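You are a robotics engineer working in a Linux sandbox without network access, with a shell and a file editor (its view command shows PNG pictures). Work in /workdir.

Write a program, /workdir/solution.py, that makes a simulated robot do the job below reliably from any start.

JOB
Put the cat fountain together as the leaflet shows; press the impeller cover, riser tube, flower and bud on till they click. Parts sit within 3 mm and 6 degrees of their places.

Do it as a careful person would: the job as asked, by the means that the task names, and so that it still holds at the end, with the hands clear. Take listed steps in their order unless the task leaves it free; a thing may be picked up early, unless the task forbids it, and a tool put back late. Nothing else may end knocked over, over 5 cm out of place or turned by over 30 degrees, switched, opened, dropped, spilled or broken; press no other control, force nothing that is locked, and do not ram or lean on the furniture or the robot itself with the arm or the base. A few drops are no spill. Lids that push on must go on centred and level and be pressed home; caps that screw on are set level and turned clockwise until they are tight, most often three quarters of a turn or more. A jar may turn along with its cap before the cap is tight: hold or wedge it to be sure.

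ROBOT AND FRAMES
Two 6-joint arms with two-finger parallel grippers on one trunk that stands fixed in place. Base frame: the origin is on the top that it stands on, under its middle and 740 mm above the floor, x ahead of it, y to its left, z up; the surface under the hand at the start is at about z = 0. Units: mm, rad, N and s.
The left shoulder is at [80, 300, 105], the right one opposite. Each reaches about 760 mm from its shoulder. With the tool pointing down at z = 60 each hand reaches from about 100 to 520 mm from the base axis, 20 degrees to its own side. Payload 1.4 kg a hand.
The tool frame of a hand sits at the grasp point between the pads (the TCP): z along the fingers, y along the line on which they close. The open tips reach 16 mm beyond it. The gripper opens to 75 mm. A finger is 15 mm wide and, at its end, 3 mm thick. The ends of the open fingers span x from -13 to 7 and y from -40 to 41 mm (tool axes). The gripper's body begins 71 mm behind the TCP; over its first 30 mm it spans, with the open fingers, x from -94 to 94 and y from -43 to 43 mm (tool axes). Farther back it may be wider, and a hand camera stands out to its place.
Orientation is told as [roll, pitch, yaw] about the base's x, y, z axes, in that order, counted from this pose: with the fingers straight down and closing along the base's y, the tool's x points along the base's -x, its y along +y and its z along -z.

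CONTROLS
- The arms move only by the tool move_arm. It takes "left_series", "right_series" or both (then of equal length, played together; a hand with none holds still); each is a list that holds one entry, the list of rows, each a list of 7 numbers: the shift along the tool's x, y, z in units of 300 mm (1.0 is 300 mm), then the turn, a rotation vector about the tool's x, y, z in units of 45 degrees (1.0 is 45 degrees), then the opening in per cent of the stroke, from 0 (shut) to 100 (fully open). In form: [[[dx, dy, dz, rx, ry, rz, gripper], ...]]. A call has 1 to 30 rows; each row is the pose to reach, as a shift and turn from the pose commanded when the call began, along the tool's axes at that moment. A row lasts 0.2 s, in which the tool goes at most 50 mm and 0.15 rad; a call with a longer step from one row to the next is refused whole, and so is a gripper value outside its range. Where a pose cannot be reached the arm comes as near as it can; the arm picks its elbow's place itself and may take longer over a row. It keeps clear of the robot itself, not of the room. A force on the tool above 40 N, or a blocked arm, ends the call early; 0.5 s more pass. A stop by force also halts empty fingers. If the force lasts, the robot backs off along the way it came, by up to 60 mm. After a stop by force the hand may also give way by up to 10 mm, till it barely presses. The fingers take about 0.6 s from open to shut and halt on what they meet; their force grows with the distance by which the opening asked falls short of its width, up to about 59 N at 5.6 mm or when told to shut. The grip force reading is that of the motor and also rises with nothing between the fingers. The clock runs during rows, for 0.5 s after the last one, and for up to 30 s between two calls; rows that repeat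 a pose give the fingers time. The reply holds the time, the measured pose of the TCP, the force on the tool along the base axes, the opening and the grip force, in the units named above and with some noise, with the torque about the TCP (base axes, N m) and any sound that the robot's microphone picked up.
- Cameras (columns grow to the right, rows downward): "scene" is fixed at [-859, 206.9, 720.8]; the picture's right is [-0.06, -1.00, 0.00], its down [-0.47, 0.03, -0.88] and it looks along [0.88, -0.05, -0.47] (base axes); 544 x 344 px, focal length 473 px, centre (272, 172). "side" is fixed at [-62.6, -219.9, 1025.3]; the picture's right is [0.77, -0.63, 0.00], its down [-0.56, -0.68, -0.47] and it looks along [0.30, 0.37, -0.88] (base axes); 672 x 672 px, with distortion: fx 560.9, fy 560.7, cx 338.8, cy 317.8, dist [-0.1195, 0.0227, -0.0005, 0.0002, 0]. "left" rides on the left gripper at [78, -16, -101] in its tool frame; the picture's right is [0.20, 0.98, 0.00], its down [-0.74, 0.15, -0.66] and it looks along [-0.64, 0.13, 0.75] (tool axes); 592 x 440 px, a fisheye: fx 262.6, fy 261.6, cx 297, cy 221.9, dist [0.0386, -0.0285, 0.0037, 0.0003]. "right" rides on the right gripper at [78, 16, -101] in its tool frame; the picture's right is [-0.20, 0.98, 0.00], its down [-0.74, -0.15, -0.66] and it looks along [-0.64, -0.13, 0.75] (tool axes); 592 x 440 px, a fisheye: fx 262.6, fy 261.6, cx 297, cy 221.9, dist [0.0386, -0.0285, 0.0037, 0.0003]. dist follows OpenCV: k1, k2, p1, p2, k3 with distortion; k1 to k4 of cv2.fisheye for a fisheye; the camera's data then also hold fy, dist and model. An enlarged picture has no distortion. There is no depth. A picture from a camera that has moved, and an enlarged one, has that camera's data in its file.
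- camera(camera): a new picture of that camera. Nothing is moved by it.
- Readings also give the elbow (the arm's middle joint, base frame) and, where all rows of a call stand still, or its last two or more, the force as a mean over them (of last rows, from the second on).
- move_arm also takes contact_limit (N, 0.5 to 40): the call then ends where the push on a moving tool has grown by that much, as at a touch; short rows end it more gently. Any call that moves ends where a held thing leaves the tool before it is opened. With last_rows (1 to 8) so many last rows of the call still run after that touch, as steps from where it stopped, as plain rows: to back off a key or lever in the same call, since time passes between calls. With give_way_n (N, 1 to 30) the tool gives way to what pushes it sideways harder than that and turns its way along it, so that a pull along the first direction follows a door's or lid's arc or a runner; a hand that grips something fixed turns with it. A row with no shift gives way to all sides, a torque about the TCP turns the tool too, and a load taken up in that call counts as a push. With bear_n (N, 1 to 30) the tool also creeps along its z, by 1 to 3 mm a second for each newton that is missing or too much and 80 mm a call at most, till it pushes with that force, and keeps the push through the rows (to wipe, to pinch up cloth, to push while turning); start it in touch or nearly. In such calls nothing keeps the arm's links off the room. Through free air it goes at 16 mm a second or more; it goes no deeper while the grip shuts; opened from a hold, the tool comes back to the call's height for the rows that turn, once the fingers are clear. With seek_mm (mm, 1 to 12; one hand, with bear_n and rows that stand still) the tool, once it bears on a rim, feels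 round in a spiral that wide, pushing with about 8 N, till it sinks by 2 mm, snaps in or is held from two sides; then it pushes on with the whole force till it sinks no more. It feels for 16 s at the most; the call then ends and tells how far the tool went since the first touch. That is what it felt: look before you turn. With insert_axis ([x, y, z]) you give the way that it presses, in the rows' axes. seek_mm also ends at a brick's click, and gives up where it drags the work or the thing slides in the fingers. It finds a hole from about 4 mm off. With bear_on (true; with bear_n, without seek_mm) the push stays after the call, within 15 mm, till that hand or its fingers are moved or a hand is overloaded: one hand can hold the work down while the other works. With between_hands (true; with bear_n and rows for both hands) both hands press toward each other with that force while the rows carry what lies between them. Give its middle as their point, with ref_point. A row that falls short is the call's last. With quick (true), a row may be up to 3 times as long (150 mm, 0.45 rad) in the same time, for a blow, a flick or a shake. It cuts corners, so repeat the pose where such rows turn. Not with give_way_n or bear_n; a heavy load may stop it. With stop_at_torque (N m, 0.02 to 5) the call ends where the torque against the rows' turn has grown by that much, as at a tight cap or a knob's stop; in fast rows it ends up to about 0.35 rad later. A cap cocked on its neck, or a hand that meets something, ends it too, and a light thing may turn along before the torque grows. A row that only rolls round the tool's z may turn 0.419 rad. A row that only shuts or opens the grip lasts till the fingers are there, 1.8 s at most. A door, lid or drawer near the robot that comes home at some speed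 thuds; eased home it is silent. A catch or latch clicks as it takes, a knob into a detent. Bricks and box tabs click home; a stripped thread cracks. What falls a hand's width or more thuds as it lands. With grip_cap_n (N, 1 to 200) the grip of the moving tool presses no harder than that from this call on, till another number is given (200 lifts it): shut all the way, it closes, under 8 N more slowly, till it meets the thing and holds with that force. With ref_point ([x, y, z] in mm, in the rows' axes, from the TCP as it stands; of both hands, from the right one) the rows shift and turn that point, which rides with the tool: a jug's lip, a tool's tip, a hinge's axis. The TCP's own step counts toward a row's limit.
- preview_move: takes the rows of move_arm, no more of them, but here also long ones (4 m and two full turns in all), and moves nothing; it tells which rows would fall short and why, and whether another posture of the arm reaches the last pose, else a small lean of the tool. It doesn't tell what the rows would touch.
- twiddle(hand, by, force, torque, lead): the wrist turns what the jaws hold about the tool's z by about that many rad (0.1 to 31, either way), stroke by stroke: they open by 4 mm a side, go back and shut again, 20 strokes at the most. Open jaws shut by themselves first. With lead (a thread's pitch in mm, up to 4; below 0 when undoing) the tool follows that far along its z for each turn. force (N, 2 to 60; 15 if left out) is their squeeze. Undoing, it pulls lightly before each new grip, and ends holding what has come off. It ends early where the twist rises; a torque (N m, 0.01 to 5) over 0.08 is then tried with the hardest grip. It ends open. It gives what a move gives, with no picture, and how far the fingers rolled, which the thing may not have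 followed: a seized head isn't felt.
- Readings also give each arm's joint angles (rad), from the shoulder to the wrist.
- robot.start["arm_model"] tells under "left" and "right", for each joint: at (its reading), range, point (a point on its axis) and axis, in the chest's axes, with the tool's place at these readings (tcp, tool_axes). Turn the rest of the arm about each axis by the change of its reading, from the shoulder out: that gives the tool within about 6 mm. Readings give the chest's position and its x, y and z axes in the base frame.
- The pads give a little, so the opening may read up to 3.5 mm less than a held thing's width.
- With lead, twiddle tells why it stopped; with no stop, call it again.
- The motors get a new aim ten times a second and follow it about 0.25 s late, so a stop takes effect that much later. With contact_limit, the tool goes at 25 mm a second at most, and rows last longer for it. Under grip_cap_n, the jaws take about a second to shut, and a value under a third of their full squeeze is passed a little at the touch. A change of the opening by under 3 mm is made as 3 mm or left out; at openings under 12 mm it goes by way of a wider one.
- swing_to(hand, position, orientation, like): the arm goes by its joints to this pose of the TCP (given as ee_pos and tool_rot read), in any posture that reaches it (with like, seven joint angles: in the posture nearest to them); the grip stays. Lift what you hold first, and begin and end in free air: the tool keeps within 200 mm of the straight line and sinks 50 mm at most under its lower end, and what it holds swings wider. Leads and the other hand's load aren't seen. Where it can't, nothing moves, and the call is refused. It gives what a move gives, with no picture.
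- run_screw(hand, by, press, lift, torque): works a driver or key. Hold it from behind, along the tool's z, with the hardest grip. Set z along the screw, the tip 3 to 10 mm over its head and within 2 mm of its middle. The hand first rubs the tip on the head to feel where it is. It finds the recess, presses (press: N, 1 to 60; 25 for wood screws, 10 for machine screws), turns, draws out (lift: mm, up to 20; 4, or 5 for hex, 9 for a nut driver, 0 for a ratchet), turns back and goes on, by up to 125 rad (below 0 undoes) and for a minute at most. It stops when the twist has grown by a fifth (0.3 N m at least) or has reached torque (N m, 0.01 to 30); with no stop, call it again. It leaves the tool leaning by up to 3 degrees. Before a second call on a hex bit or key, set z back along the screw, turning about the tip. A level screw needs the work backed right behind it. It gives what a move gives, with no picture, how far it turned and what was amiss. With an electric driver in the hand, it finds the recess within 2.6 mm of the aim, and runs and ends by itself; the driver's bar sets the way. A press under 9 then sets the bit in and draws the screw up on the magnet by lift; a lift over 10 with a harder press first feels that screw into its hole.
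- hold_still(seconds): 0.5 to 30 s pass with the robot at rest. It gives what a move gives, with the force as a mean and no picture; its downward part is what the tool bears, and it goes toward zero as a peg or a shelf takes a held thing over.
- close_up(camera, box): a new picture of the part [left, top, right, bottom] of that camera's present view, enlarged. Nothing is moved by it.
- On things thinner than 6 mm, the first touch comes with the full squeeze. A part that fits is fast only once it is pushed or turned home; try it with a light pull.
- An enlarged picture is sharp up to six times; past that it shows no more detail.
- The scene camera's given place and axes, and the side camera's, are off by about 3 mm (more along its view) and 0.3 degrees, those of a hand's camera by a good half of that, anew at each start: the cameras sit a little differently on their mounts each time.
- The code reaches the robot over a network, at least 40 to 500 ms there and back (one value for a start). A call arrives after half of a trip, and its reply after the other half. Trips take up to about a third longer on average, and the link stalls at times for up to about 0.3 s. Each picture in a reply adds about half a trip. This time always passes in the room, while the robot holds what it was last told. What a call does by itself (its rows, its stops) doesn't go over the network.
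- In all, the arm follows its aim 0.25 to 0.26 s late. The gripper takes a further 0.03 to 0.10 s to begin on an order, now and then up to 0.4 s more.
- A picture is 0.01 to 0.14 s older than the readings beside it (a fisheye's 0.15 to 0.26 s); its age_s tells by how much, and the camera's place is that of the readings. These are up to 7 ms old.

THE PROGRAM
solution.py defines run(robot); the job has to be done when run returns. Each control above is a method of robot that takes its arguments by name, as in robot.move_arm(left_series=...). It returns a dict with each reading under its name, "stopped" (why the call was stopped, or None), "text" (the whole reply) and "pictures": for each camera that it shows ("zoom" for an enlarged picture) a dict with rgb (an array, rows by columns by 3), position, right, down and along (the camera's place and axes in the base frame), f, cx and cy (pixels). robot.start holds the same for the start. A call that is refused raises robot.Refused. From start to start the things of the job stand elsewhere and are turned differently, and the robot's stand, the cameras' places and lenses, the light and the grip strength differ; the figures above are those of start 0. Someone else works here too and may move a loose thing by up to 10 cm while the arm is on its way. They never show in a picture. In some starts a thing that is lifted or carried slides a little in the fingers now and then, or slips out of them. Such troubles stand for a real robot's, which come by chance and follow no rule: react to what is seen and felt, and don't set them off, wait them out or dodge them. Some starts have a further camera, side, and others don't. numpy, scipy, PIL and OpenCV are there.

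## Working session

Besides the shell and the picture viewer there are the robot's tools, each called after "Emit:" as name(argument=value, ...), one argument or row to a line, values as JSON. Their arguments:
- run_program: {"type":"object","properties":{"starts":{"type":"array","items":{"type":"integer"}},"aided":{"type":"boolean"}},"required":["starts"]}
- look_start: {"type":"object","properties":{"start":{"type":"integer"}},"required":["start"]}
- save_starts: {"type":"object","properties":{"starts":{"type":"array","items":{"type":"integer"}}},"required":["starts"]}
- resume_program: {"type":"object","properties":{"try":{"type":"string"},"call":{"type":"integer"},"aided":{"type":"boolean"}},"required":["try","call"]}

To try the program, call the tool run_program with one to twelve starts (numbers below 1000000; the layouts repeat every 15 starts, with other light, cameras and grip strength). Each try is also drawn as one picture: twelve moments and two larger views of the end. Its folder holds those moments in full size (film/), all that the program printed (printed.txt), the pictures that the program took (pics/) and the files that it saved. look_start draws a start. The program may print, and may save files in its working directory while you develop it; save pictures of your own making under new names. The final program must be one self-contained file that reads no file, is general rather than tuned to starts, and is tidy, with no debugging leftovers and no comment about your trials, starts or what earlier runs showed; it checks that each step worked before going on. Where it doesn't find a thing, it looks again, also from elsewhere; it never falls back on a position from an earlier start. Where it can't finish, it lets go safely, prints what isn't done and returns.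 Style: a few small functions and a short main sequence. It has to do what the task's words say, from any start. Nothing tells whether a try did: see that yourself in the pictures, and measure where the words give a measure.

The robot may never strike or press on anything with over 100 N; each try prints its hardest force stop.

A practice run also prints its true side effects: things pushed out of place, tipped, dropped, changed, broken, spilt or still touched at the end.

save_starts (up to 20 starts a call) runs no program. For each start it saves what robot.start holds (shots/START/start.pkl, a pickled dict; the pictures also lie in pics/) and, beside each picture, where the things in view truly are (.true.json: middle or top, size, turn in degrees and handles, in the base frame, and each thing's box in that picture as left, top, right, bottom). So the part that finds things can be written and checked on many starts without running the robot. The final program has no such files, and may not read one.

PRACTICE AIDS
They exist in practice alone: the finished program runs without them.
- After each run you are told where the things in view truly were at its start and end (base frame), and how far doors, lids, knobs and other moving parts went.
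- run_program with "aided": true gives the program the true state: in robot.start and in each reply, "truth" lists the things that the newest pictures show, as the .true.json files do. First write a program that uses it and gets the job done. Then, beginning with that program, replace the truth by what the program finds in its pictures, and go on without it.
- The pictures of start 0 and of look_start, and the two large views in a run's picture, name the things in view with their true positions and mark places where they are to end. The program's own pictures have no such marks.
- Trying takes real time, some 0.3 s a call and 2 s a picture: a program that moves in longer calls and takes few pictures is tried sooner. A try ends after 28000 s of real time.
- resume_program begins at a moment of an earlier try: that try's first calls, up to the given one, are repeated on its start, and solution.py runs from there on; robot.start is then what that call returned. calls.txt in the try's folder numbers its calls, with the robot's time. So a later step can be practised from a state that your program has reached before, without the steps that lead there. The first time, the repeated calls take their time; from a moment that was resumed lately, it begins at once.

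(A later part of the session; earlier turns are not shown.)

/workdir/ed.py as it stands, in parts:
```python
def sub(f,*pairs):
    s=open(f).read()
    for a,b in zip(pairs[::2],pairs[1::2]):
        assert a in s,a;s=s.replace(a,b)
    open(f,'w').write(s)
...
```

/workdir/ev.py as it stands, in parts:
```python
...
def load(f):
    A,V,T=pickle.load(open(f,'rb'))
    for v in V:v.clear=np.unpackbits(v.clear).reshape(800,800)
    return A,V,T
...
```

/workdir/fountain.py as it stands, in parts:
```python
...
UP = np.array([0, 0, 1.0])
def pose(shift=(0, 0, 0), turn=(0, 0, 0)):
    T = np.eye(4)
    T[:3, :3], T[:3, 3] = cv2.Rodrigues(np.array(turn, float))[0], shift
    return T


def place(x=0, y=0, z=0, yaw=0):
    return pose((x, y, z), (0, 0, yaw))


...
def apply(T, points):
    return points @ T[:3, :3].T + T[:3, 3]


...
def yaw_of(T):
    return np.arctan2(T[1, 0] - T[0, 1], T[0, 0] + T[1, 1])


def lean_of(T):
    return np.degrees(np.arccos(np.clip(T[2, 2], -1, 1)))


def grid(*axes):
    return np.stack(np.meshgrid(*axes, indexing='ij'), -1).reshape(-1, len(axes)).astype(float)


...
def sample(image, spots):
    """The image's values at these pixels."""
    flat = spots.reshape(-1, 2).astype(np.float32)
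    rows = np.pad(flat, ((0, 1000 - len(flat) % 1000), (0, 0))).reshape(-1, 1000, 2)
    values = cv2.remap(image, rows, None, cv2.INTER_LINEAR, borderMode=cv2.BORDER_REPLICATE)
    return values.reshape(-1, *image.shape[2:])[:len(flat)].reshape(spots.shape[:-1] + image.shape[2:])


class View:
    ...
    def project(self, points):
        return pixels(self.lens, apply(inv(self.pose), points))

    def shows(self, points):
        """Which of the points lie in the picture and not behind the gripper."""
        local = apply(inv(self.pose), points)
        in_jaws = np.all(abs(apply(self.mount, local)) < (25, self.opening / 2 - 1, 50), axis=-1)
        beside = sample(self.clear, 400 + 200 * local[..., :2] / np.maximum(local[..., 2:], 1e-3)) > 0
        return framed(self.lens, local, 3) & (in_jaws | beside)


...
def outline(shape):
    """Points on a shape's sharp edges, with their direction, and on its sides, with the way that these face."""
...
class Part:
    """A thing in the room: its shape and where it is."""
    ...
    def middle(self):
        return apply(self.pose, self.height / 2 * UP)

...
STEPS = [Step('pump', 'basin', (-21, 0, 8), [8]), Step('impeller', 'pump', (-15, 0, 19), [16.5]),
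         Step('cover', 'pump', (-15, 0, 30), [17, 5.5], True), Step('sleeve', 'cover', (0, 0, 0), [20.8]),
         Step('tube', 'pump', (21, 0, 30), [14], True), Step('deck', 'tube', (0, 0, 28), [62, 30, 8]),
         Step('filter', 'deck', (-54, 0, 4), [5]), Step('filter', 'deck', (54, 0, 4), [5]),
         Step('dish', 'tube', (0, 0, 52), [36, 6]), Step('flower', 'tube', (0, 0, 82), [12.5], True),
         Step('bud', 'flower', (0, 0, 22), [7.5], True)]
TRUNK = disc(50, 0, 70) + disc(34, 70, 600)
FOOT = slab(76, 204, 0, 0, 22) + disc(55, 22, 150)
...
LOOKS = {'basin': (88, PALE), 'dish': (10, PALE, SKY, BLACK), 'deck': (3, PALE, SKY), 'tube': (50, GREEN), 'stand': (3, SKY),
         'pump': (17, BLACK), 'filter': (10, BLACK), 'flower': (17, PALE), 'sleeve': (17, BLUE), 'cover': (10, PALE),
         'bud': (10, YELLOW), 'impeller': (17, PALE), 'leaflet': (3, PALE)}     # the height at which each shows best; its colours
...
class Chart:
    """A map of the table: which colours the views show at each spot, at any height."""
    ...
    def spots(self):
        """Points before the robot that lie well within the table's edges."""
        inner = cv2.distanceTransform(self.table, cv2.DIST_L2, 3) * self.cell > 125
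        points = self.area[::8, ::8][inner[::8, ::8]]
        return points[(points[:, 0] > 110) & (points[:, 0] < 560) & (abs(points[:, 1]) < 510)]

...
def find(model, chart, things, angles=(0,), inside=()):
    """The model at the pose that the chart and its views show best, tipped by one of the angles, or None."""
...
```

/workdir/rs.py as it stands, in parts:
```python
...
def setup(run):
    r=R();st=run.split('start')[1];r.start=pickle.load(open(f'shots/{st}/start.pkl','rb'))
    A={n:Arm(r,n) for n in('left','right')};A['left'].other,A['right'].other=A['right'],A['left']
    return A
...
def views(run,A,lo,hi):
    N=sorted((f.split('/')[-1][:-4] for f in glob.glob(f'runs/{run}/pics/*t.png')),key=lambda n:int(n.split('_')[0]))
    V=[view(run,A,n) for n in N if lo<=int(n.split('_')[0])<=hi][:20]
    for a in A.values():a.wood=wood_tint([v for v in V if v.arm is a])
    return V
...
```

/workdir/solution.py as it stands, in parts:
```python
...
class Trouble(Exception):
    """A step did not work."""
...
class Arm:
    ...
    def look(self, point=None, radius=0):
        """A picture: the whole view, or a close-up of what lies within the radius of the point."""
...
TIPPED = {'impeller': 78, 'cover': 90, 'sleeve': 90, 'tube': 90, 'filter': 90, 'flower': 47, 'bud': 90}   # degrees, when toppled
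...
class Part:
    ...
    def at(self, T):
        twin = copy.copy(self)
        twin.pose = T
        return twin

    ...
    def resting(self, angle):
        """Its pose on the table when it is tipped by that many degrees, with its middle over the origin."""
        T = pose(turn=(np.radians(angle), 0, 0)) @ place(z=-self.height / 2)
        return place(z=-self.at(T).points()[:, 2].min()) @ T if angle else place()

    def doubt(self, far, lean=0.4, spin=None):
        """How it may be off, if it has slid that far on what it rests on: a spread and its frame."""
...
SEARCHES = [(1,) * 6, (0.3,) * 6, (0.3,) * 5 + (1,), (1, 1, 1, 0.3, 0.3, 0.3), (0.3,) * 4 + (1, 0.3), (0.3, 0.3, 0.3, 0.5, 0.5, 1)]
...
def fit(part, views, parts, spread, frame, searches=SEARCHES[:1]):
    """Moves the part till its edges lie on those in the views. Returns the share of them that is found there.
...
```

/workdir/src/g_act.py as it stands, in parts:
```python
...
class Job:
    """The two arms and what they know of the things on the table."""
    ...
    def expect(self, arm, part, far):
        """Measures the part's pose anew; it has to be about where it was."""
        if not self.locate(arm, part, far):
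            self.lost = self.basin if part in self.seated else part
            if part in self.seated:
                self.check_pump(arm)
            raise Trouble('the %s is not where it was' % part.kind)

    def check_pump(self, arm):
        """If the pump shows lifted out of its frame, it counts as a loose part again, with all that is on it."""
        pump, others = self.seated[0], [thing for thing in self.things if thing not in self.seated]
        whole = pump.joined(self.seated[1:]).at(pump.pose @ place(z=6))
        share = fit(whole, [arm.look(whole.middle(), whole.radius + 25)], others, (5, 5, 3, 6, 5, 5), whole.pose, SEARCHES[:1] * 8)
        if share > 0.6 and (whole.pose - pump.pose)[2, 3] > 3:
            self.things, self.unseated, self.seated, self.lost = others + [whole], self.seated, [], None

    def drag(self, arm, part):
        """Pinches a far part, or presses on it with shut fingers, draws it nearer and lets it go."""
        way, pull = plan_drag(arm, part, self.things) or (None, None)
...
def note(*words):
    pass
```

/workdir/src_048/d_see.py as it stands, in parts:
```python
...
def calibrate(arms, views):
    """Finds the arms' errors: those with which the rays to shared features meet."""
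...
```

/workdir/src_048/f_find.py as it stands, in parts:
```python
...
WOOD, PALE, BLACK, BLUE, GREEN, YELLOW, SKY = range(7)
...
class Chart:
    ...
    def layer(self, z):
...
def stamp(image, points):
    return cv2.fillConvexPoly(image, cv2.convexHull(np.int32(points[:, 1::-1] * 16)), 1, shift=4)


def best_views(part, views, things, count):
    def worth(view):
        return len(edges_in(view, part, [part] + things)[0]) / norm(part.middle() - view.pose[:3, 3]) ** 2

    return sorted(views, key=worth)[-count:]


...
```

View /workdir/runs/076_start222/film.png

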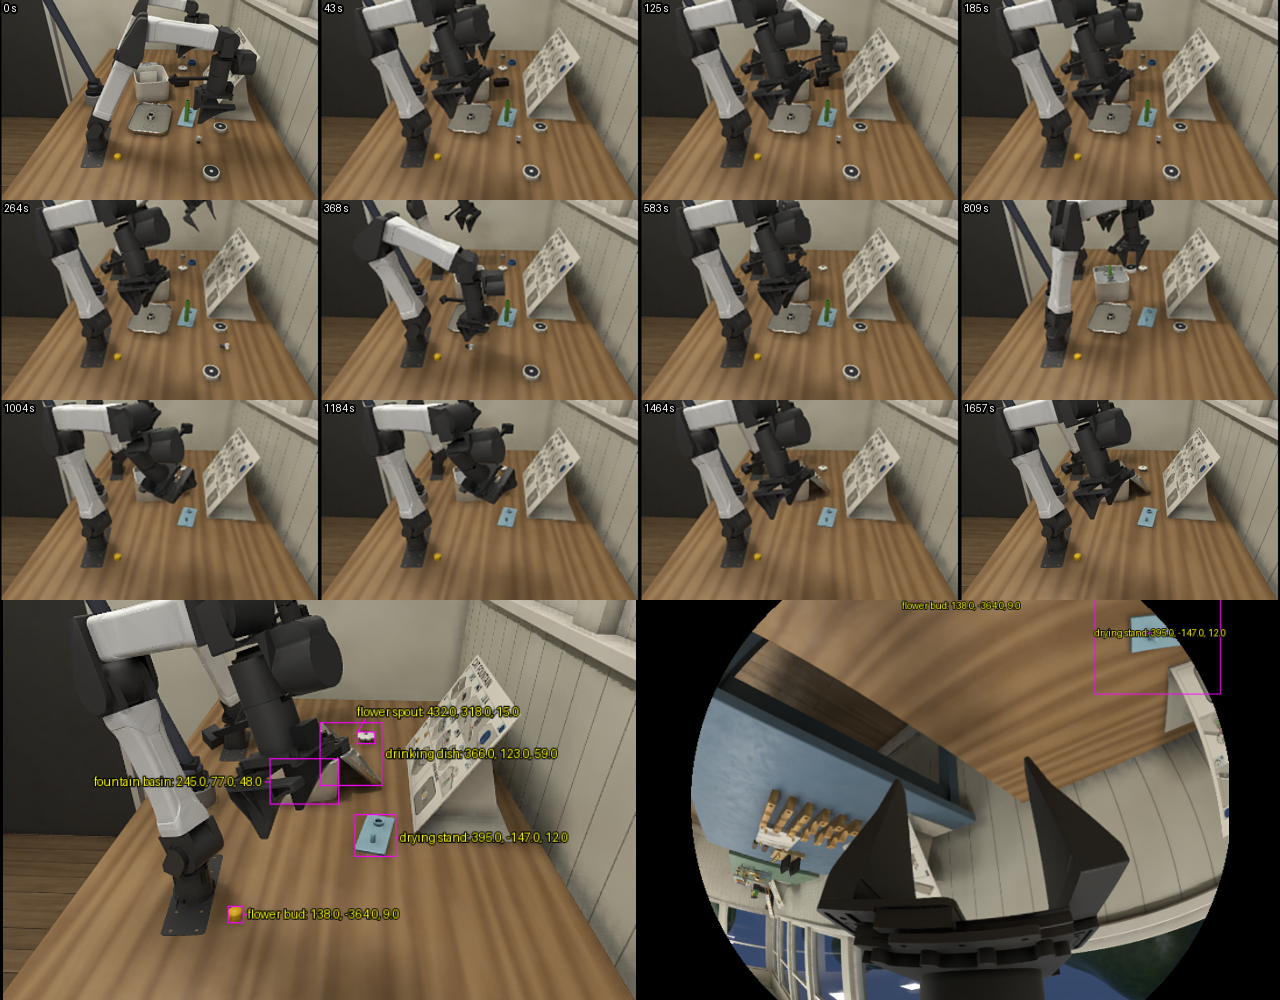

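```bash
cd /workdir && A=runs/076_start218/pics B=runs/076_start222/pics; ls $B | grep png | sort -n | awk -F_ '$1>=713 && $1<=775' | tr '\n' ' ' | sed 's/.png//g'; python m.py v/a.png 4 0.5 $A/241_left.png $A/243_zoom.png $A/296_zoom.png $A/349_zoom.png $A/401_zoom.png $A/453_zoom.png $A/504_zoom.png $A/607_zoom.png; cat src/f_find.py; cat src/c_parts.py | sed -n 1,157p
```

```text
713_left 715_zoom 717_zoom 728_left 730_left 732_left 735_left 737_left 739_left 741_left 743_left 745_left 747_left 750_right 752_right 754_right 756_right 758_right 760_right 763_right 765_right 767_right 769_right 774_left # ---------------------------------------------------------------- finding

# The logarithms of red to green, green to blue and green, less those of the table's wood.
WOOD, PALE, BLACK, BLUE, GREEN, YELLOW, SKY = range(7)
PALETTE = np.array([(0, 0, 0), (-0.22, -0.31, 0.35), (-0.22, -0.32, -0.75), (-0.68, -0.72, -0.1), (-0.58, 0.55, 0),
                    (-0.04, 0.75, 0.5), (-0.42, -0.4, 0.5)])
LOOKS = {'basin': (88, PALE), 'dish': (10, PALE, SKY, BLACK), 'deck': (3, PALE, SKY), 'tube': (50, GREEN), 'stand': (3, SKY),
         'pump': (17, BLACK), 'filter': (10, BLACK), 'flower': (17, PALE), 'sleeve': (17, BLUE), 'cover': (10, PALE),
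         'bud': (10, YELLOW), 'impeller': (17, PALE), 'leaflet': (3, PALE)}     # the height at which each shows best; its colours


def tint(rgb):
    return np.log(rgb + 6.0) @ [[1, 0, 0], [-1, 1, 1], [0, -1, 0]]


def wood_tint(views):
    points = grid(np.arange(100, 500, 15), np.arange(-400, 400, 15), [0])
    tints = np.vstack([tint(sample(view.rgb, view.project(points[view.shows(points)]))) for view in views])
    return np.median(tints[tints[:, :2].sum(1) > 0.45], axis=0)


class Chart:
    """A map of the table: which colours the views show at each spot, at any height."""

    def __init__(self, views, low=(-120, -900), high=(930, 900), cell=3):
        self.views, self.cell, self.layers = views, cell, {}
        self.area = np.dstack(np.meshgrid(*(np.arange(a, b, cell) for a, b in zip(low, high)), [0.0], indexing='ij'))
        scale = np.array([1, 0.7, 0.15])
        self.colours = [cdist((tint(view.rgb).reshape(-1, 3) - view.arm.wood) * scale, PALETTE * scale).argmin(1)
                        .reshape(view.rgb.shape[:2]) for view in views]
        wood = cv2.morphologyEx(np.uint8(self.layer(3)[..., WOOD] > 0.5), cv2.MORPH_OPEN, np.ones((7, 7)))
        border = max(cv2.findContours(wood, cv2.RETR_EXTERNAL, cv2.CHAIN_APPROX_SIMPLE)[0], key=cv2.contourArea)
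        self.table = stamp(0 * wood, border[:, 0, ::-1])

    def layer(self, z):
        if z not in self.layers:
            points = self.area.reshape(-1, 3) + z * UP
            votes = np.zeros((len(points), len(PALETTE)), np.float32)
            for view, colours in zip(self.views, self.colours):
                shown = np.flatnonzero(view.shows(points))
                column, row = np.rint(view.project(points[shown])).astype(int).T
                votes[shown, colours[row, column]] += (norm(points[shown] - view.pose[:3, 3], axis=1) / 400) ** -3
            self.layers[z] = (votes / (votes.sum(1, keepdims=True) + 0.2)).reshape(*self.area.shape[:2], -1)
        return self.layers[z]

    def spots(self):
        """Points before the robot that lie well within the table's edges."""
        inner = cv2.distanceTransform(self.table, cv2.DIST_L2, 3) * self.cell > 125
        points = self.area[::8, ::8][inner[::8, ::8]]
        return points[(points[:, 0] > 110) & (points[:, 0] < 560) & (abs(points[:, 1]) < 510)]

    def guesses(self, part, z, colours, others, count):
        """The likeliest poses of a part that rests as this one does: its colour within its outline, bare ground around."""
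        layer, taken = self.layer(z), np.zeros(self.area.shape[:2], np.uint8)
        for thing in others:
            if (part.kind, thing.kind) != ('tube', 'stand'):
                stamp(taken, (thing.points() - self.area[0, 0]) / self.cell)
        ground = layer[..., WOOD] + layer[..., SKY] * (part.kind == 'tube')
        bare = np.maximum(np.minimum(ground * 3, 1), taken)
        filled = self.table * (1 - bare) * np.minimum(layer[..., colours].sum(2) * 3, 1)
        size, band = int(part.radius / self.cell) + 8, np.ones((2 * round(8 / self.cell) + 1,) * 2)
        turns = [0] if part.kind not in TURNS and abs(part.pose[2, 2]) > 0.99 else np.arange(0, np.pi, max(6 / part.radius, 0.05))
        scores = []
        for turn in turns:
            inside = stamp(np.zeros((2 * size + 1,) * 2, np.float32), apply(place(yaw=turn), part.points()) / self.cell + size)
            beside = cv2.dilate(inside, band) - inside
            scores.append(cv2.filter2D(filled, -1, inside / inside.sum()) ** 2 * cv2.filter2D(bare, -1, beside / beside.sum()) ** 3)
        score, turn = np.max(scores, 0), np.take(turns, np.argmax(scores, 0))
        for _ in range(count):
            best = np.unravel_index(score.argmax(), score.shape)
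            yield score[best], place(*self.area[best], turn[best]) @ part.pose
            score[norm(self.area - self.area[best], axis=2) < part.radius] = -1

    def apart(self, part, view, others):
        """From 0 to 1, how far the view shows the part standing free, with bare table round its outline."""
        colours = self.colours[self.views.index(view)]
        bare, inside = np.float32(colours == WOOD), stamp(np.zeros(colours.shape, np.uint8), view.project(part.points())[:, ::-1])
        for points in (thing.points()[view.shows(thing.points())] for thing in others):
            bare = np.maximum(bare, 0.75 * stamp(0 * inside, view.project(points)[:, ::-1])) if len(points) else bare
        beside = abs(cv2.distanceTransform(1 - inside, cv2.DIST_L2, 3) - 3) < 1.5
        return bare[beside].sum() / (beside.sum() + 1)


def stamp(image, points):
    return cv2.fillConvexPoly(image, cv2.convexHull(np.int32(points[:, 1::-1] * 16)), 1, shift=4)


def best_views(part, views, things, count):
    def worth(view):
        return len(edges_in(view, part, [part] + things)[0]) / norm(part.middle() - view.pose[:3, 3]) ** 2

    return sorted(views, key=worth)[-count:]


def find(model, chart, things, angles=(0,), inside=()):
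    """The model at the pose that the chart and its views show best, tipped by one of the angles, or None."""
    best, kind = (0.015, None), model.kind
    own = list({colour for part in (model, *inside) for colour in LOOKS[part.kind][1:]})
    for (colours, trust), angle in itertools.product([(own, 1), (slice(PALE, None), 0.1)], (90,) if kind == 'leaflet' else angles):
        rest = model.at(place(z=6 * (kind == 'tube' and not angle)) @ model.resting(angle))
        z = min(LOOKS[kind][0], 10 if angle else np.inf)
        for score, T in chart.guesses(rest, z, colours, things, 8):
            if trust * score * 0.7 < best[0]:
                break
            views, pivot = best_views(model.at(T), chart.views, things, 4), T @ inv(rest.pose)
            for turn in (0, np.pi)[:1 + (TURNS.get(kind) == 1 or kind in TIPPED and angle > 0)]:
                part = model.at(pivot @ place(yaw=turn) @ rest.pose)
                share = fit(part, views, things, *part.doubt(5), [(1,) * 6, (2, 2, 1, 1, 1, 1)])
                free = np.mean([chart.apart(part, view, things) for view in views]) if part.height < 50 and part.radius < 50 else 1
                worth = trust * score * share ** 2 * free ** 3 * (0.8 if angle else 1)
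                if worth > best[0] and (kind == 'leaflet' or share > SURE and distance(things, part.middle()[None]) > 3):
                    best = worth, part
    return best[1]


# ---------------------------------------------------------------- the parts

def slab(length, width, corner, low, high, wall=0, x=0, y=0, yaw=0, dome=0):
    """An upright prism with rounded corners, hollow if it has a wall. One without height is a marking."""
    return [(x, y, yaw, length / 2 - corner, width / 2 - corner, corner, low, high, wall or np.inf, dome)]


def disc(radius, low, high, inner=0, x=0, dome=0):
    return slab(2 * radius, 2 * radius, radius, low, high, inner and radius - inner, x, dome=dome)


def around(count, shape, centre=0, phase=0):
    """Copies of the shape, evenly spaced round a point on the x axis."""
    return [(*apply(place(centre, yaw=turn), np.array([x, y, 0]))[:2], yaw + turn, *rest)
            for x, y, yaw, *rest in shape for turn in (np.arange(count) + phase) * 2 * np.pi / count]


def sieve(z):
    return around(2, disc(1.8, z, z, x=54) + around(6, disc(1.8, z, z, x=9), 54) + around(12, disc(1.8, z, z, x=18), 54))


SHAPES = {
    'basin': slab(190, 150, 29.5, 0, 96, 4) + slab(182, 142, 25.5, 0, 8)
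    + around(2, slab(6, 87, 0, 8, 66.5, x=88) + slab(37, 6, 0, 8, 66.5, y=68))
    + around(2, slab(3, 50, 0, 8, 16, x=39.4) + slab(29, 3, 0, 8, 16, x=26.4, y=23.5) + slab(29, 3, 0, 8, 16, x=26.4, y=-23.5), -21),
    'pump': slab(74, 42, 5.2, 0, 30) + disc(11.9, 30, 35.4, 7.2, x=-15) + disc(6, 30, 42.1, x=21) + disc(3.9, 44.1, 44.1, x=21),
    'impeller': disc(6.7, 1, 17.3) + disc(9.8, 17.3, 19.4) + disc(3, 19.4, 28) + around(3, slab(19.55, 1.5, 0, 19.4, 28)),
    'cover': disc(16, 0, 18.7) + disc(15.5, 18.7, 20.6) + around(6, disc(1.4, 20.8, 20.8, x=5)) + around(12, disc(1.4, 20.8, 20.8, x=10.5)),
    'sleeve': disc(23.5, 0.5, 23.5, 16.7),
    'tube': disc(9, 0, 94, 6.3),
    'deck': slab(179, 139, 24, 0, 4) + disc(16, 4, 22, 9.6) + around(2, disc(27.7, 4, 9, 25.5, x=54)) + sieve(4.2),
    'filter': disc(24.4, 0, 15.5) + disc(21, 16.2, 16.2) + disc(5.2, 16.3, 16.3),
    'dish': slab(192, 152, 30, 9.1, 16, 2) + slab(194, 154, 31, 6, 9.1) + disc(15.7, 9.1, 25, 10) + sieve(9.2)
    + slab(180, 140, 25, 0, 6, 3),
    'flower': disc(13, 0, 15) + disc(16, 15, 19) + around(8, disc(9.5, 15, 19, x=17.5), phase=0.5)
    + disc(6, 19, 27) + disc(4.4, 29, 29),
    'bud': disc(11.5, 0, 18, dome=8.5) + disc(11.4, 7, 7),
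    'leaflet': slab(282, 1, 0, 0, 420, x=-48, y=132.5, yaw=1.221) + slab(282, 1, 0, 0, 420, x=48, y=132.5, yaw=-1.221),
    'stand': slab(130, 60, 0, 0, 5.5) + disc(10, 5.5, 12.5, 7.2, x=-32) + disc(5, 5.5, 24, x=32),
}
WEIGHTS = {'pump': 1.5, 'deck': 1.3, 'dish': 1.9}                     # N; the other parts weigh next to nothing
SPIN = {'impeller': 25, 'cover': 25, 'flower': 20, 'tube': 0}         # degrees by which the pattern on a round part may be off
TURNS = {'pump': 1, 'deck': 2, 'dish': 2, 'basin': 1, 'stand': 1}     # how many ways round a part fits; the others are round
TIPPED = {'impeller': 78, 'cover': 90, 'sleeve': 90, 'tube': 90, 'filter': 90, 'flower': 47, 'bud': 90}   # degrees, when toppled


def depth(shape, points):
    """How far the points lie outside the shape."""
    px, py, pz = np.moveaxis(points, -1, 0)[..., None]
    x, y, yaw, a, b, r, low, high, wall, dome = shape[shape[:, 7] > shape[:, 6]].T
    u = abs((px - x) * np.cos(yaw) + (py - y) * np.sin(yaw)) - a
    v = abs((py - y) * np.cos(yaw) - (px - x) * np.sin(yaw)) - b
    side = np.hypot(np.maximum(u, 0), np.maximum(v, 0)) + np.minimum(np.maximum(u, v), 0) - r
    u, v = np.maximum(side, -side - wall), np.maximum(low - pz, pz - high + dome)
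    return (np.hypot(np.maximum(u, 0), np.maximum(v, 0)) + np.minimum(np.maximum(u, v), 0)).min(-1)


def rim(a, b, r, count):
    """Points round a rounded rectangle, each with the way out."""
    for k in range(count):
        out, then = (np.array([np.cos(t), np.sin(t), 0]) for t in (k + np.array([0.5, 1.5])) * 2 * np.pi / count)
        corner, run = np.sign(out) * [a, b, 0], (np.sign(then) - np.sign(out)) * [a, b, 0]
        if r or count > 40:
            yield corner + r * out, out
        for share in np.linspace(0, 1, int(1.6 * norm(run) ** 0.5) + 2)[1:-1] if count <= 40 else ():
            yield corner + r * unit(out + then) + share * run, unit(out + then)


def outline(shape):
    """Points on a shape's sharp edges, with their direction, and on its sides, with the way that these face."""
    found, none = [], np.zeros(3)
    for x, y, yaw, a, b, r, low, high, wall, dome in shape:
        own = []
        for radius, sign in [(r, 1), (r - wall, -1)][:1 + (wall < np.inf)]:
            for p, out in rim(a, b, radius, 4 * int(np.clip(radius, 1, 10))):
                for z, inward in {high: -1, low: 1}.items() if not dome else [(low, 1)]:
                    own.append((p + z * UP, np.cross(UP, out), none, sign * out + inward * UP))
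        for p, out in rim(a, b, r, 48):
            own += [(p + z * UP, none, out, out) for z in np.linspace(low, high - dome, int(1.6 * (high - low) ** 0.5))[1:-1]]
            own += [(p * np.cos(t) + (high - dome + dome * np.sin(t)) * UP, none,
                     unit(dome * np.cos(t) * out + r * np.sin(t) * UP), out) for t in np.arange(0.04, 1.5, 0.07) if dome]
        found += list(apply(place(yaw=yaw), np.array(own)) + [(x, y, 0), none, none, none])
    points, along, facing, beside = np.array(found).transpose(1, 0, 2)
    bare = depth(shape, points + 0.3 * beside) > 0
    return points[bare], along[bare], facing[bare]


class Part:
    """A thing in the room: its shape and where it is."""

    def __init__(self, kind, T, shape=None):
        self.kind, self.pose, self.shape = kind, T, np.array(shape or SHAPES[kind], float)
        self.outline = outline(self.shape)
        self.height = self.shape[:, 7].max()
        self.radius = norm(self.outline[0] - self.height / 2 * UP, axis=1).max()

    def at(self, T):
        twin = copy.copy(self)
        twin.pose = T
        return twin

    def middle(self):
        return apply(self.pose, self.height / 2 * UP)

    def points(self):
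        return apply(self.pose, self.outline[0])

    def top(self):
        return self.points()[:, 2].max()

    def resting(self, angle):
        """Its pose on the table when it is tipped by that many degrees, with its middle over the origin."""
        T = pose(turn=(np.radians(angle), 0, 0)) @ place(z=-self.height / 2)
        return place(z=-self.at(T).points()[:, 2].min()) @ T if angle else place()

    def doubt(self, far, lean=0.4, spin=None):
        """How it may be off, if it has slid that far on what it rests on: a spread and its frame."""
        x, y, z = self.pose[2, :3]
        spin = SPIN.get(self.kind, 0.5 * max(far, 3)) if spin is None else spin
        if abs(z) > 0.8:
            return (far, far, min(far, 1.7), lean, lean, spin), self.pose
        spread = (5, 2, 15, 0.3, 2, 0.3) if self.kind == 'leaflet' else (far, 1.7, far, 2, 1.5 * far, spin)
        return spread, self.pose @ place(z=self.height / 2, yaw=np.arctan2(-x, y))

    def joined(self, others):
        """One part made of this one and the upright others."""
        shape = list(self.shape)
        for other in others:
            T = inv(self.pose) @ other.pose
            shape += [(*apply(T, np.array([x, y, 0]))[:2], yaw + yaw_of(T), a, b, r, low + T[2, 3], high + T[2, 3], wall, dome)
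                      for x, y, yaw, a, b, r, low, high, wall, dome in other.shape]
        return Part(self.kind, self.pose, shape)


def distance(parts, points, most=60):
    """How far each point lies from the nearest of the parts."""
    least = np.full(points.shape[:-1], float(most))
    for part in parts:
        near = norm(points - part.middle(), axis=-1) < part.radius + most
        if near.any():
            least[near] = np.minimum(least[near], depth(part.shape, apply(inv(part.pose), points[near])))
    return least


def in_sight(parts, points, eye):
    """Which of the points no part hides from the eye."""
    gone, free = np.full(len(points), 0.7), np.ones(len(points), bool)
    way, length = unit(eye - points), norm(eye - points, axis=1)
    for _ in range(70):
        on = np.flatnonzero(free & (gone < length))
        if not len(on):
            break
        gap = distance(parts, points[on] + way[on] * gone[on, None])
        free[on], gone[on] = gap > -0.08, gone[on] + np.maximum(gap, np.minimum(1 + 0.04 * gone[on], 2.8))
    return free
```

View /workdir/v/a.png

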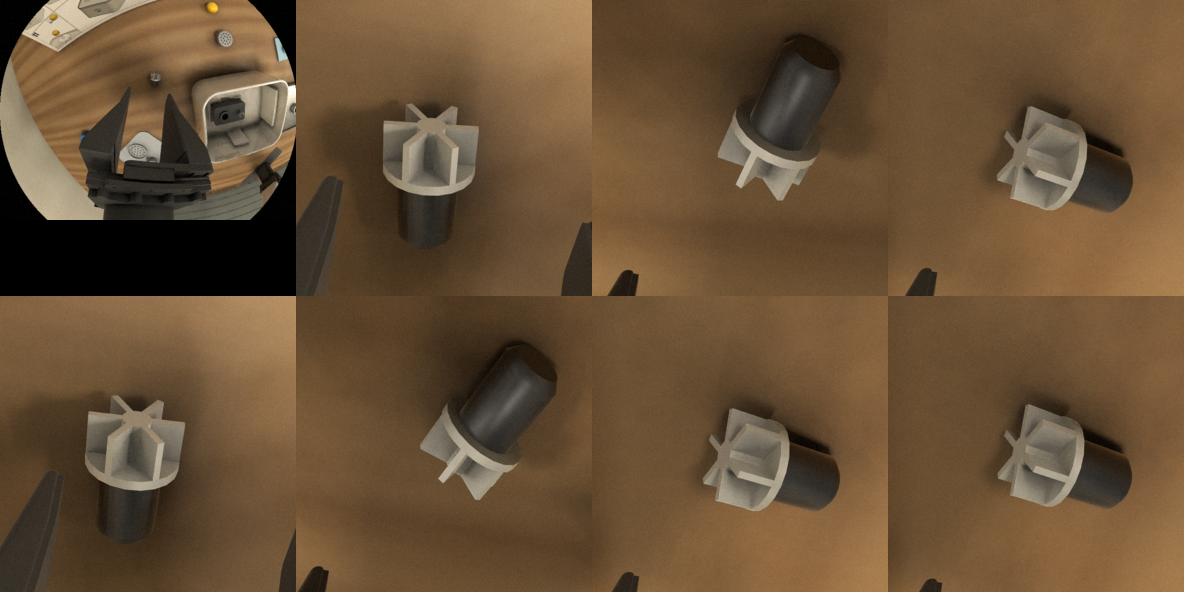

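Emit:
save_starts(
  starts=[218,222],
)

```text
shots/218: start.pkl, pics/000_scene.true.json, pics/000_right.true.json, pics/000_left.true.json, pics/000_side.true.json
shots/222: start.pkl, pics/000_scene.true.json, pics/000_right.true.json, pics/000_left.true.json, pics/000_side.true.json
```

```bash
cd /workdir && export OMP_NUM_THREADS=1 && cat > t58.py <<'E'
from rs import *
import time
run='076_start218';A=setup(run);V=views(run,A,1,62);print(len(V),calibrate(list(A.values()),V))
C=Chart(V);T=[Part('trunk',place(),TRUNK)]+[Part('foot',a.foot,FOOT) for a in A.values()]
for k in LOOKS:
    for _ in range(1+(k=='filter')):T+=filter(None,[find(Part(k,place()),C,T)])
pickle.dump((A,T,C.spots()),open('a218.pkl','wb'))
T=[t for t in T if t.kind not in('impeller','pump')]
for lo in (193,248,302):
    V=views(run,A,lo,lo+60);p=find(Part('impeller',place()),Chart(V),T,[0,78]);print(p.middle(),lean_of(p.pose),p.pose[:3,2])
E
python t58.py; B=runs/076_start222/pics; python m.py v/a.png 3 0.65 $B/717_zoom.png $B/735_left.png $B/737_left.png $B/745_left.png $B/747_left.png $B/756_right.png; sed -n 1,50p src/d_see.py
```

```text
20 2821
[571.1 210.5  13. ] 0.02418086351049996 [-0.  0.  1.]
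[570.7 210.2  12.4] 0.04413190353001801 [-0. -0.  1.]
[571.3 210.9  12.7] 0.020515089867015234 [0. 0. 1.]
# ---------------------------------------------------------------- measuring

# Shares of a spread within which a fit seeks, one after the other till it is content.
SEARCHES = [(1,) * 6, (0.3,) * 6, (0.3,) * 5 + (1,), (1, 1, 1, 0.3, 0.3, 0.3), (0.3,) * 4 + (1, 0.3), (0.3, 0.3, 0.3, 0.5, 0.5, 1)]


def edges_in(view, part, parts):
    """The part's edge points that the view shows, and their directions, in the part's frame."""
    points, along, facing = part.outline
    sight = unit(apply(inv(part.pose), view.pose[:3, 3]) - points)
    keep = np.flatnonzero(abs((facing * sight).sum(1)) <= np.where(facing[:, 2] > 0, 0.04, 0.066 * norm(sight[:, :2], axis=1)))
    keep = keep[view.shows(apply(part.pose, points[keep]))]
    keep = keep[in_sight(parts, apply(part.pose, points[keep]), view.pose[:3, 3])]
    return points[keep], (along + np.cross(facing, sight))[keep]


def trace(view, part, parts, reach):
    """Seeks up to reach mm across each of the part's edges for the four strongest steps in colour.

    Returns how each edge point moves with the part's pose, the steps' offsets (mm) and weights, and a pixel's size.
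    """
    points, along = edges_in(view, part, parts)
    spots = view.project(apply(part.pose, points))
    along = unit(view.project(apply(part.pose, points + 0.01 * along)) - spots)
    across = along[:, ::-1] * [1, -1]
    slope = np.stack([((view.project(apply(part.pose, points + 0.01 * e)) - spots) * across).sum(1) for e in np.eye(3)], 1)
    pixel, slope = 0.01 / norm(slope, axis=1), unit(slope)
    step = np.maximum(reach / 30 / pixel, 0.4)[:, None]
    image = view.tones(0.6 * max(np.median([*step.flat, 1]), 1.2))
    line = spots[:, None] + (step * np.arange(-32, 33))[..., None] * across[:, None]
    colour = sum(sample(image, line + k * (np.maximum(step, 1) * along)[:, None]) for k in (-1.5, 0, 1.5)) / 3
    change = norm(colour[:, 2:] - colour[:, :-2], axis=2)
    before, here, after = change[:, :-2], change[:, 1:-1], change[:, 2:]
    offset = (np.arange(-30, 31) + 0.5 * (after - before) / np.maximum(2 * here - before - after, 1e-6)) * step
    weight = here ** 2 / (here ** 2 + 0.2 ** 2) * (here > before) * (here >= after) * (abs(offset) < reach / pixel[:, None] + 2)
    best = np.argsort(-weight, axis=1)[:, :4]
    return (np.c_[slope, np.cross(points, slope)], np.take_along_axis(offset, best, 1) * pixel[:, None],
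            np.take_along_axis(weight, best, 1), pixel)


def likeness(part, view, parts, moves, blur):
    """For each of the moves of the part (twists in its frame), how well the view's edges run along its own."""
    points, along = edges_in(view, part, parts)
    points, along = points[::1 + len(points) // 250], along[::1 + len(points) // 250]
    turns = Rotation.from_rotvec(moves[:, 3:]).as_matrix().transpose(0, 2, 1)
    spots, ahead = (view.project(apply(part.pose, p @ turns + moves[:, None, :3])) for p in (points, points + 0.01 * along))
    size = max(blur * view.lens['f'] / norm(part.middle() - view.pose[:3, 3]), 0.7)
    grain = sample(cv2.GaussianBlur(view.grain(), (0, 0), size), spots) * size
    return ((grain @ [1, -1j]) * (unit(ahead - spots) @ [1, 1j]) ** 2).real.sum(1)
```

View /workdir/v/a.png

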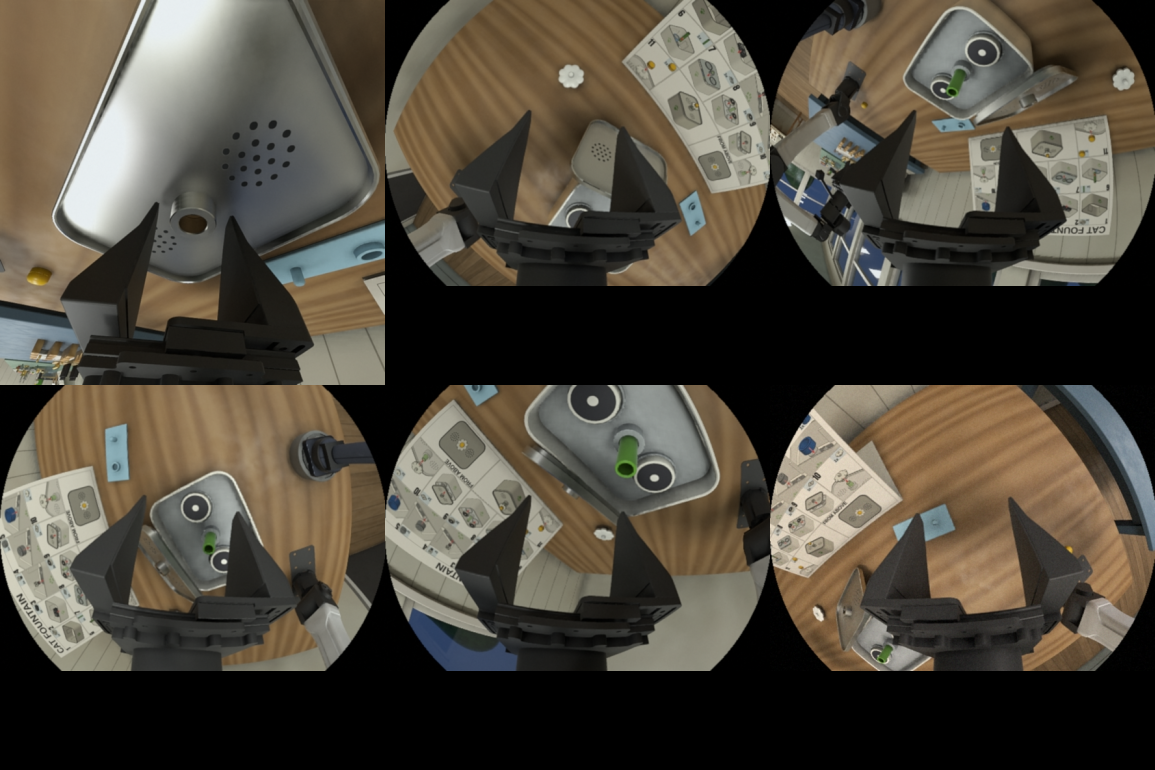

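```bash
cd /workdir && export OMP_NUM_THREADS=1 && cmp solution.py final_076.py; cp -r src src_076; cat > e1.py <<'E'
from ed import sub
sub('src/g_act.py','''                self.check_pump(arm)
            raise Trouble('the %s is not where it was' % part.kind)
''','''                self.check_pump(arm)
            elif part.kind in TIPPED:
                self.check_lie(arm, part)
            raise Trouble('the %s is not where it was' % part.kind)

    def check_lie(self, arm, part):
        """From afar a toppled part looks much like an upright one. It is not lost if it shows here lying in some other way."""
        view, others = arm.look(part.middle(), part.radius + 18), [thing for thing in self.things if thing is not part]
        lies = [place(), *(place(yaw=k * np.pi / 8) @ part.resting(TIPPED[part.kind]) for k in range(16))]
        twin = max((part.at(place(*part.middle()[:2]) @ T) for T in lies), key=lambda twin: fit(twin, [view], others, *twin.doubt(6)))
        if fit(twin, [view], others, *twin.doubt(3), SEARCHES) > 0.52:
            part.pose, self.lost = twin.pose, None
''')
E
PYTHONPATH=. python e1.py && ./build.sh && cat > t58.py <<'E'
from rs import *
import time
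run='076_start218';A,T,_=pickle.load(open('a218.pkl','rb'))
T=[t for t in T if t.kind not in('impeller','pump')]
f0=F.fit;L=[]
def f1(*a,**k):L.append(f0(*a,**k));return L[-1]
F.fit=f1
for n in (188,243,296,349,401,453,504,607):
  for d in (0,4)[:1+(n<400)]:
    p=Part('impeller',place(571+d,210.5-d,-1) if n>188 else place(597+d,145));j=Job.__new__(Job);j.things=T+[p];j.lost=p
    v=view(run,A,'%d_zoom'%n,'left',38);a=A['left'];a.look=lambda *w:v;L.clear();t=time.time();j.check_lie(a,p)
    print(n,j.lost is None,p.middle(),round(lean_of(p.pose)),p.pose[:3,2]*100,np.sort(L[:-1])[-4:]*100,round(L[-1],2),round(time.time()-t))
E
python t58.py
```

```text
188 False [597. 145.  14.] 0 [  0.   0. 100.] [14.9 15.5 15.8 16. ] 0.16 3
188 False [601. 145.  14.] 0 [  0.   0. 100.] [15.7 15.7 15.8 16.2] 0.16 3
243 True [569.4 213.8   9.8] 79 [ 35.4 -91.4  19.9] [46.3 71.5 72.3 72.5] 0.73 3
243 True [569.4 213.8   9.8] 79 [ 35.5 -91.4  19.8] [41.3 70.8 72.  72.5] 0.73 3
296 True [571.8 216.1  10.3] 78 [ 34.3 -91.6  20.7] [38.8 45.4 68.2 70.1] 0.7 3
296 True [571.9 216.   10.3] 78 [ 34.3 -91.6  20.7] [37.1 59.3 67.3 68. ] 0.7 3
349 True [570.1 217.5  10.8] 78 [ 34.4 -91.5  20.9] [37.2 74.6 74.7 74.9] 0.75 3
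349 True [570.1 217.5  10.8] 78 [ 34.5 -91.5  20.8] [39.9 41.1 50.8 73.8] 0.75 2
401 True [569.9 213.5  10.4] 78 [ 34.6 -91.6  20.2] [46.5 73.7 74.2 75. ] 0.74 2
453 True [571.5 216.2  10.2] 78 [ 34.4 -91.6  20.6] [36.4 40.1 66.9 67.2] 0.68 2
504 True [569.7 216.5  10.8] 78 [ 34.7 -91.5  20.7] [38.9 73.5 73.7 74. ] 0.74 2
607 True [569.6 215.5  10.7] 78 [ 34.3 -91.6  20.6] [35.2 74.4 74.5 75. ] 0.75 2
```

```bash
cd /workdir && export OMP_NUM_THREADS=1 && sed -i 's/SEARCHES) > 0.52:/SEARCHES) > 0.55:/' src/g_act.py && cat > e1.py <<'E'
from ed import sub
sub('src/f_find.py','''    def apart(self, part, view, others):''','''    def leanings(self, plate, others, count):
        """The likeliest poses of a plate at any slant: no view sees the table through it, but some do all round it."""
        heights, rng = np.arange(3, 170, 9), np.random.default_rng(0)
        cells = self.area[::2, ::2, None] + heights[:, None] * UP
        bare = np.minimum(np.dstack([self.layer(z)[::2, ::2, WOOD] for z in heights]) * 6, 1)
        filled = self.table[::2, ::2, None] * (1 - bare)
        for thing in others:
            local, corners = apply(inv(thing.pose), cells), thing.outline[0]
            taken = np.all((local > corners.min(0) - 6) & (local < corners.max(0) + 6), axis=-1)
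            filled[taken], bare[taken] = 0, 0.7
        face = grid(*[np.linspace(-1, 1, 7)] * 2, [0])
        half, edge = plate.outline[0].max(0), face[abs(face).max(1) == 1]
        inside, beside = face * (half - 10) + 6 * UP, np.vstack([edge * (half + 10) + 6 * UP, edge * (half - 20) + 26 * UP])

        def frames(tries):
            return (Rotation.from_rotvec(tries[:, 3:] * [1, 1, 0]) * Rotation.from_rotvec(tries[:, 3:] * UP)).as_matrix()

        def mean(volume, points, tries):
            index = np.rint((points @ frames(tries).transpose(0, 2, 1) + tries[:, None, :3] - cells[0, 0, 0]) / (6, 6, 9)).astype(int)
            return (volume.ravel()[np.ravel_multi_index(index.T, volume.shape, 'clip')] * (index.T[2] >= 0)).mean(0)

        best = np.pad(rng.choice(cells[filled > 0.7], 400), ((0, 0), (0, 3)))
        for size in np.geomspace(1, 0.04, 14):
            tries = best + size * np.array([25, 25, 15, 0.5, 0.5, 1]) * rng.normal(size=(60, *best.shape))
            tries[0] = best
            flat = tries.reshape(-1, 6)
            score = mean(filled, inside, flat) ** 2 * mean(bare, beside, flat) ** 2 * (norm(flat[:, 3:5], axis=1) < 1.3)
            score = score.reshape(60, -1)
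            best = tries[score.argmax(0), np.arange(len(best))][np.argsort(-score.max(0))[:max(int(0.75 * len(best)), count)]]
        note(np.sort(score.max(0))[::-1] * 100)
        return [pose(v[:3], v[3:] * [1, 1, 0]) @ place(yaw=v[5]) for v in best[:count]]

    def apart(self, part, view, others):''')
E
PYTHONPATH=. python e1.py && ./build.sh && cat > t59.py <<'E'
from rs import *
import time,os
run='076_start222'
if not os.path.exists('a222.pkl'):
    A=setup(run);V=views(run,A,1,62);print(len(V),calibrate(list(A.values()),V))
    C=Chart(V);T=[Part('trunk',place(),TRUNK)]+[Part('foot',a.foot,FOOT) for a in A.values()]
    for k in LOOKS:
        for _ in range(1+(k=='filter')):T+=filter(None,[find(Part(k,place()),C,T)])
    pickle.dump((A,T,C.spots()),open('a222.pkl','wb'))
A,T,table=pickle.load(open('a222.pkl','rb'));S=[];B=[t for t in T if t.kind=='basin'][0]
for st in STEPS[:8]:
    p=next(t for t in T if t.kind==st.kind and t not in S);p.pose=next(h for h in(B,*S) if h.kind==st.host).pose@pose(st.seat);S.append(p)
T=[t for t in T if t.kind!='dish'];F.note=print
if __name__=='__main__':
  for lo in (728,774):
    V=views(run,A,lo,lo+60);C=Chart(V);t=time.time();m=Part('dish',place())
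    for P in C.leanings(m,T,5):
        p=m.at(P);vs=best_views(p,V,T,4);a=p.middle(),round(lean_of(P)),round(57.3*yaw_of(P));q=fit(p,vs,T,(6,6,5,4,4,4),P,SEARCHES[:2])
        print(*a,'->',round(q,2),p.middle(),round(lean_of(p.pose),1),round(57.3*yaw_of(p.pose)),round(time.time()-t))
E
python t59.py
```

```text
20 5448
[52.5 49.7 49.  43.3 42.6 39.4 38.7 37.7]
[251.5  82.6 114.8] 4 101 -> 0.38 [247.3  80.  100.6] 5.8 96 14
[248.2  75.6 117.6] 7 101 -> 0.35 [249.6  83.8 105.2] 12.8 99 16
[239.6  80.8 114.6] 2 12 -> 0.25 [245.2  71.5 111.1] 6.4 8 17
[253.8  67.8 124.7] 10 -75 -> 0.31 [251.3  77.7 114.2] 12.4 -81 19
[275.2  65.6 117.8] 13 -66 -> 0.24 [270.7  70.1 107.1] 17.1 -63 20
[51.3 49.7 45.4 44.5 40.2 39.5 38.7 37.7]
[256.   57.9 115.1] 4 -79 -> 0.29 [258.5  57.7 112.7] 3.1 -80 14
[252.7  75.1 114. ] 4 97 -> 0.36 [246.7  77.5 108.5] 9.3 98 16
[236.4  80.2 114.7] 2 11 -> 0.26 [243.   69.  118.7] 3.9 9 18
[249.9  81.8 120.4] 7 -77 -> 0.35 [247.9  79.9 108.9] 10.2 -84 19
[312.   93.7 117.5] 50 2 -> 0.34 [305.9  97.5 112.7] 61.0 -2 22
```

```bash
cd /workdir && export OMP_NUM_THREADS=1 && cp src_076/f_find.py src/f_find.py && cat > e1.py <<'E'
from ed import sub
sub('src/f_find.py','''    def apart(self, part, view, others):''','''    def strangeness(self, points, others):
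        """From -1, where the views see the table through a point, to 1, where they see something that is none of the others."""
        votes = np.zeros((2, len(points)))
        for view, colours in zip(self.views, self.colours):
            shown, eye = np.flatnonzero(view.shows(points)), view.pose[:3, 3]
            column, row = np.rint(view.project(points[shown])).astype(int).T
            sight = points[shown] - eye
            behind = (eye - sight * eye[2] / np.minimum(sight[:, 2:], -1) - self.area[0, 0]) / self.cell
            tells = sample(self.table, behind[:, 1::-1]) > covered(view, others)[row, column]
            votes[np.int8(colours[row, column] != WOOD), shown] += tells * (norm(sight, axis=1) / 400) ** -2
        return (votes[1] - 3 * votes[0]) / (votes[1] + 3 * votes[0] + 2)

    def leanings(self, plate, others):
        """The likeliest poses of a plate at any slant: something strange within it, nothing round and over it."""
        cells, rng = self.area[::3, ::3, None] + np.arange(1, 57, 3)[:, None] * self.cell * UP, np.random.default_rng(0)
        strange = self.strangeness(cells.reshape(-1, 3), others)
        face, half = grid(*[np.linspace(-1, 1, 7)] * 2, [0]), plate.outline[0].max(0)
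        edge = face[abs(face).max(1) == 1]
        inside, beside = face * (half - 10) + 6 * UP, np.vstack([edge * (half + 12) + 6 * UP, edge * (half - 20) + 28 * UP])

        def mean(points, tries):
            turns = (Rotation.from_rotvec(tries[:, 3:] * [1, 1, 0]) * Rotation.from_rotvec(tries[:, 3:] * UP)).inv().as_matrix()
            index = np.rint((points @ turns + tries[:, None, :3] - cells[0, 0, 0]) / (3 * self.cell)).astype(int).T
            return (strange[np.ravel_multi_index(index, cells.shape[:3], 'clip')] * (index[2] >= 0)).mean(0)

        best = np.pad(cells.reshape(-1, 3)[np.argsort(-strange)[:8000:20]], ((0, 0), (0, 3)))
        for size in np.geomspace(1, 0.04, 15):
            tries = best + size * np.array([25, 25, 15, 0.5, 0.5, 1]) * rng.normal(size=(60, *best.shape))
            tries[0] = best
            score = np.array([(mean(inside, row) - 0.5 * mean(beside, row)) * (norm(row[:, 3:5], axis=1) < 1.4) for row in tries])
            best = tries[score.argmax(0), np.arange(len(best))][np.argsort(-score.max(0))[:3 * len(best) // 4]]
        note(np.sort(score.max(0))[::-1] * 100)
        return [pose(v[:3], v[3:] * [1, 1, 0]) @ place(yaw=v[5]) for v in best]

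    def apart(self, part, view, others):''',
'''        bare, inside = np.float32(colours == WOOD), stamp(np.zeros(colours.shape, np.uint8), view.project(part.points())[:, ::-1])
        for points in (thing.points()[view.shows(thing.points())] for thing in others):
            bare = np.maximum(bare, 0.75 * stamp(0 * inside, view.project(points)[:, ::-1])) if len(points) else bare
''','''        inside = stamp(np.zeros(colours.shape, np.uint8), view.project(part.points())[:, ::-1])
        bare = np.maximum(colours == WOOD, 0.75 * covered(view, others))
''',
'''def best_views(''','''def covered(view, things):
    """The pixels that the things take up."""
    image = np.zeros(view.rgb.shape[:2], np.uint8)
    for points in filter(len, (thing.points()[view.shows(thing.points())] for thing in things)):
        stamp(image, view.project(points)[:, ::-1])
    return image


def best_views(''')
E
PYTHONPATH=. python e1.py && ./build.sh && python t59.py
```

```text
Traceback (most recent call last):
  File "/workdir/t59.py", line 17, in <module>
    for P in C.leanings(m,T,5):
             ~~~~~~~~~~^^^^^^^
TypeError: Chart.leanings() takes 3 positional arguments but 4 were given
```

```bash
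cd /workdir && export OMP_NUM_THREADS=1 && sed -i 's/C.leanings(m,T,5)/C.leanings(m,T)/' t59.py && python t59.py
```

```text
[84.1 81.7 80.8 80.3 79.7 79.5]
[357.9 109.5  75.7] 40 14 -> 0.37 [357.   99.6  79.8] 44.0 11 4
[361.  111.4  75.9] 44 14 -> 0.38 [361.3 110.1  74.5] 43.6 12 7
[355.6 107.2  79.7] 41 8 -> 0.43 [361.  104.3  76.7] 43.3 8 9
[361.3 112.6  76.3] 44 13 -> 0.37 [356.  104.8  81.1] 43.1 15 12
[80.5 80.2 79.4 77.9 76.9 76.7]
[355.4 108.5  76. ] 40 13 -> 0.34 [357.1 106.2  76.7] 41.5 13 4
[355.1 106.2  76.3] 40 14 -> 0.42 [360.6  99.4  77.5] 43.5 13 7
[353.8 109.   78. ] 42 13 -> 0.37 [357.4 100.3  80.3] 43.4 16 9
[358.2 107.7  76.2] 40 -167 -> 0.42 [361.4 107.5  75. ] 43.4 -171 11
```

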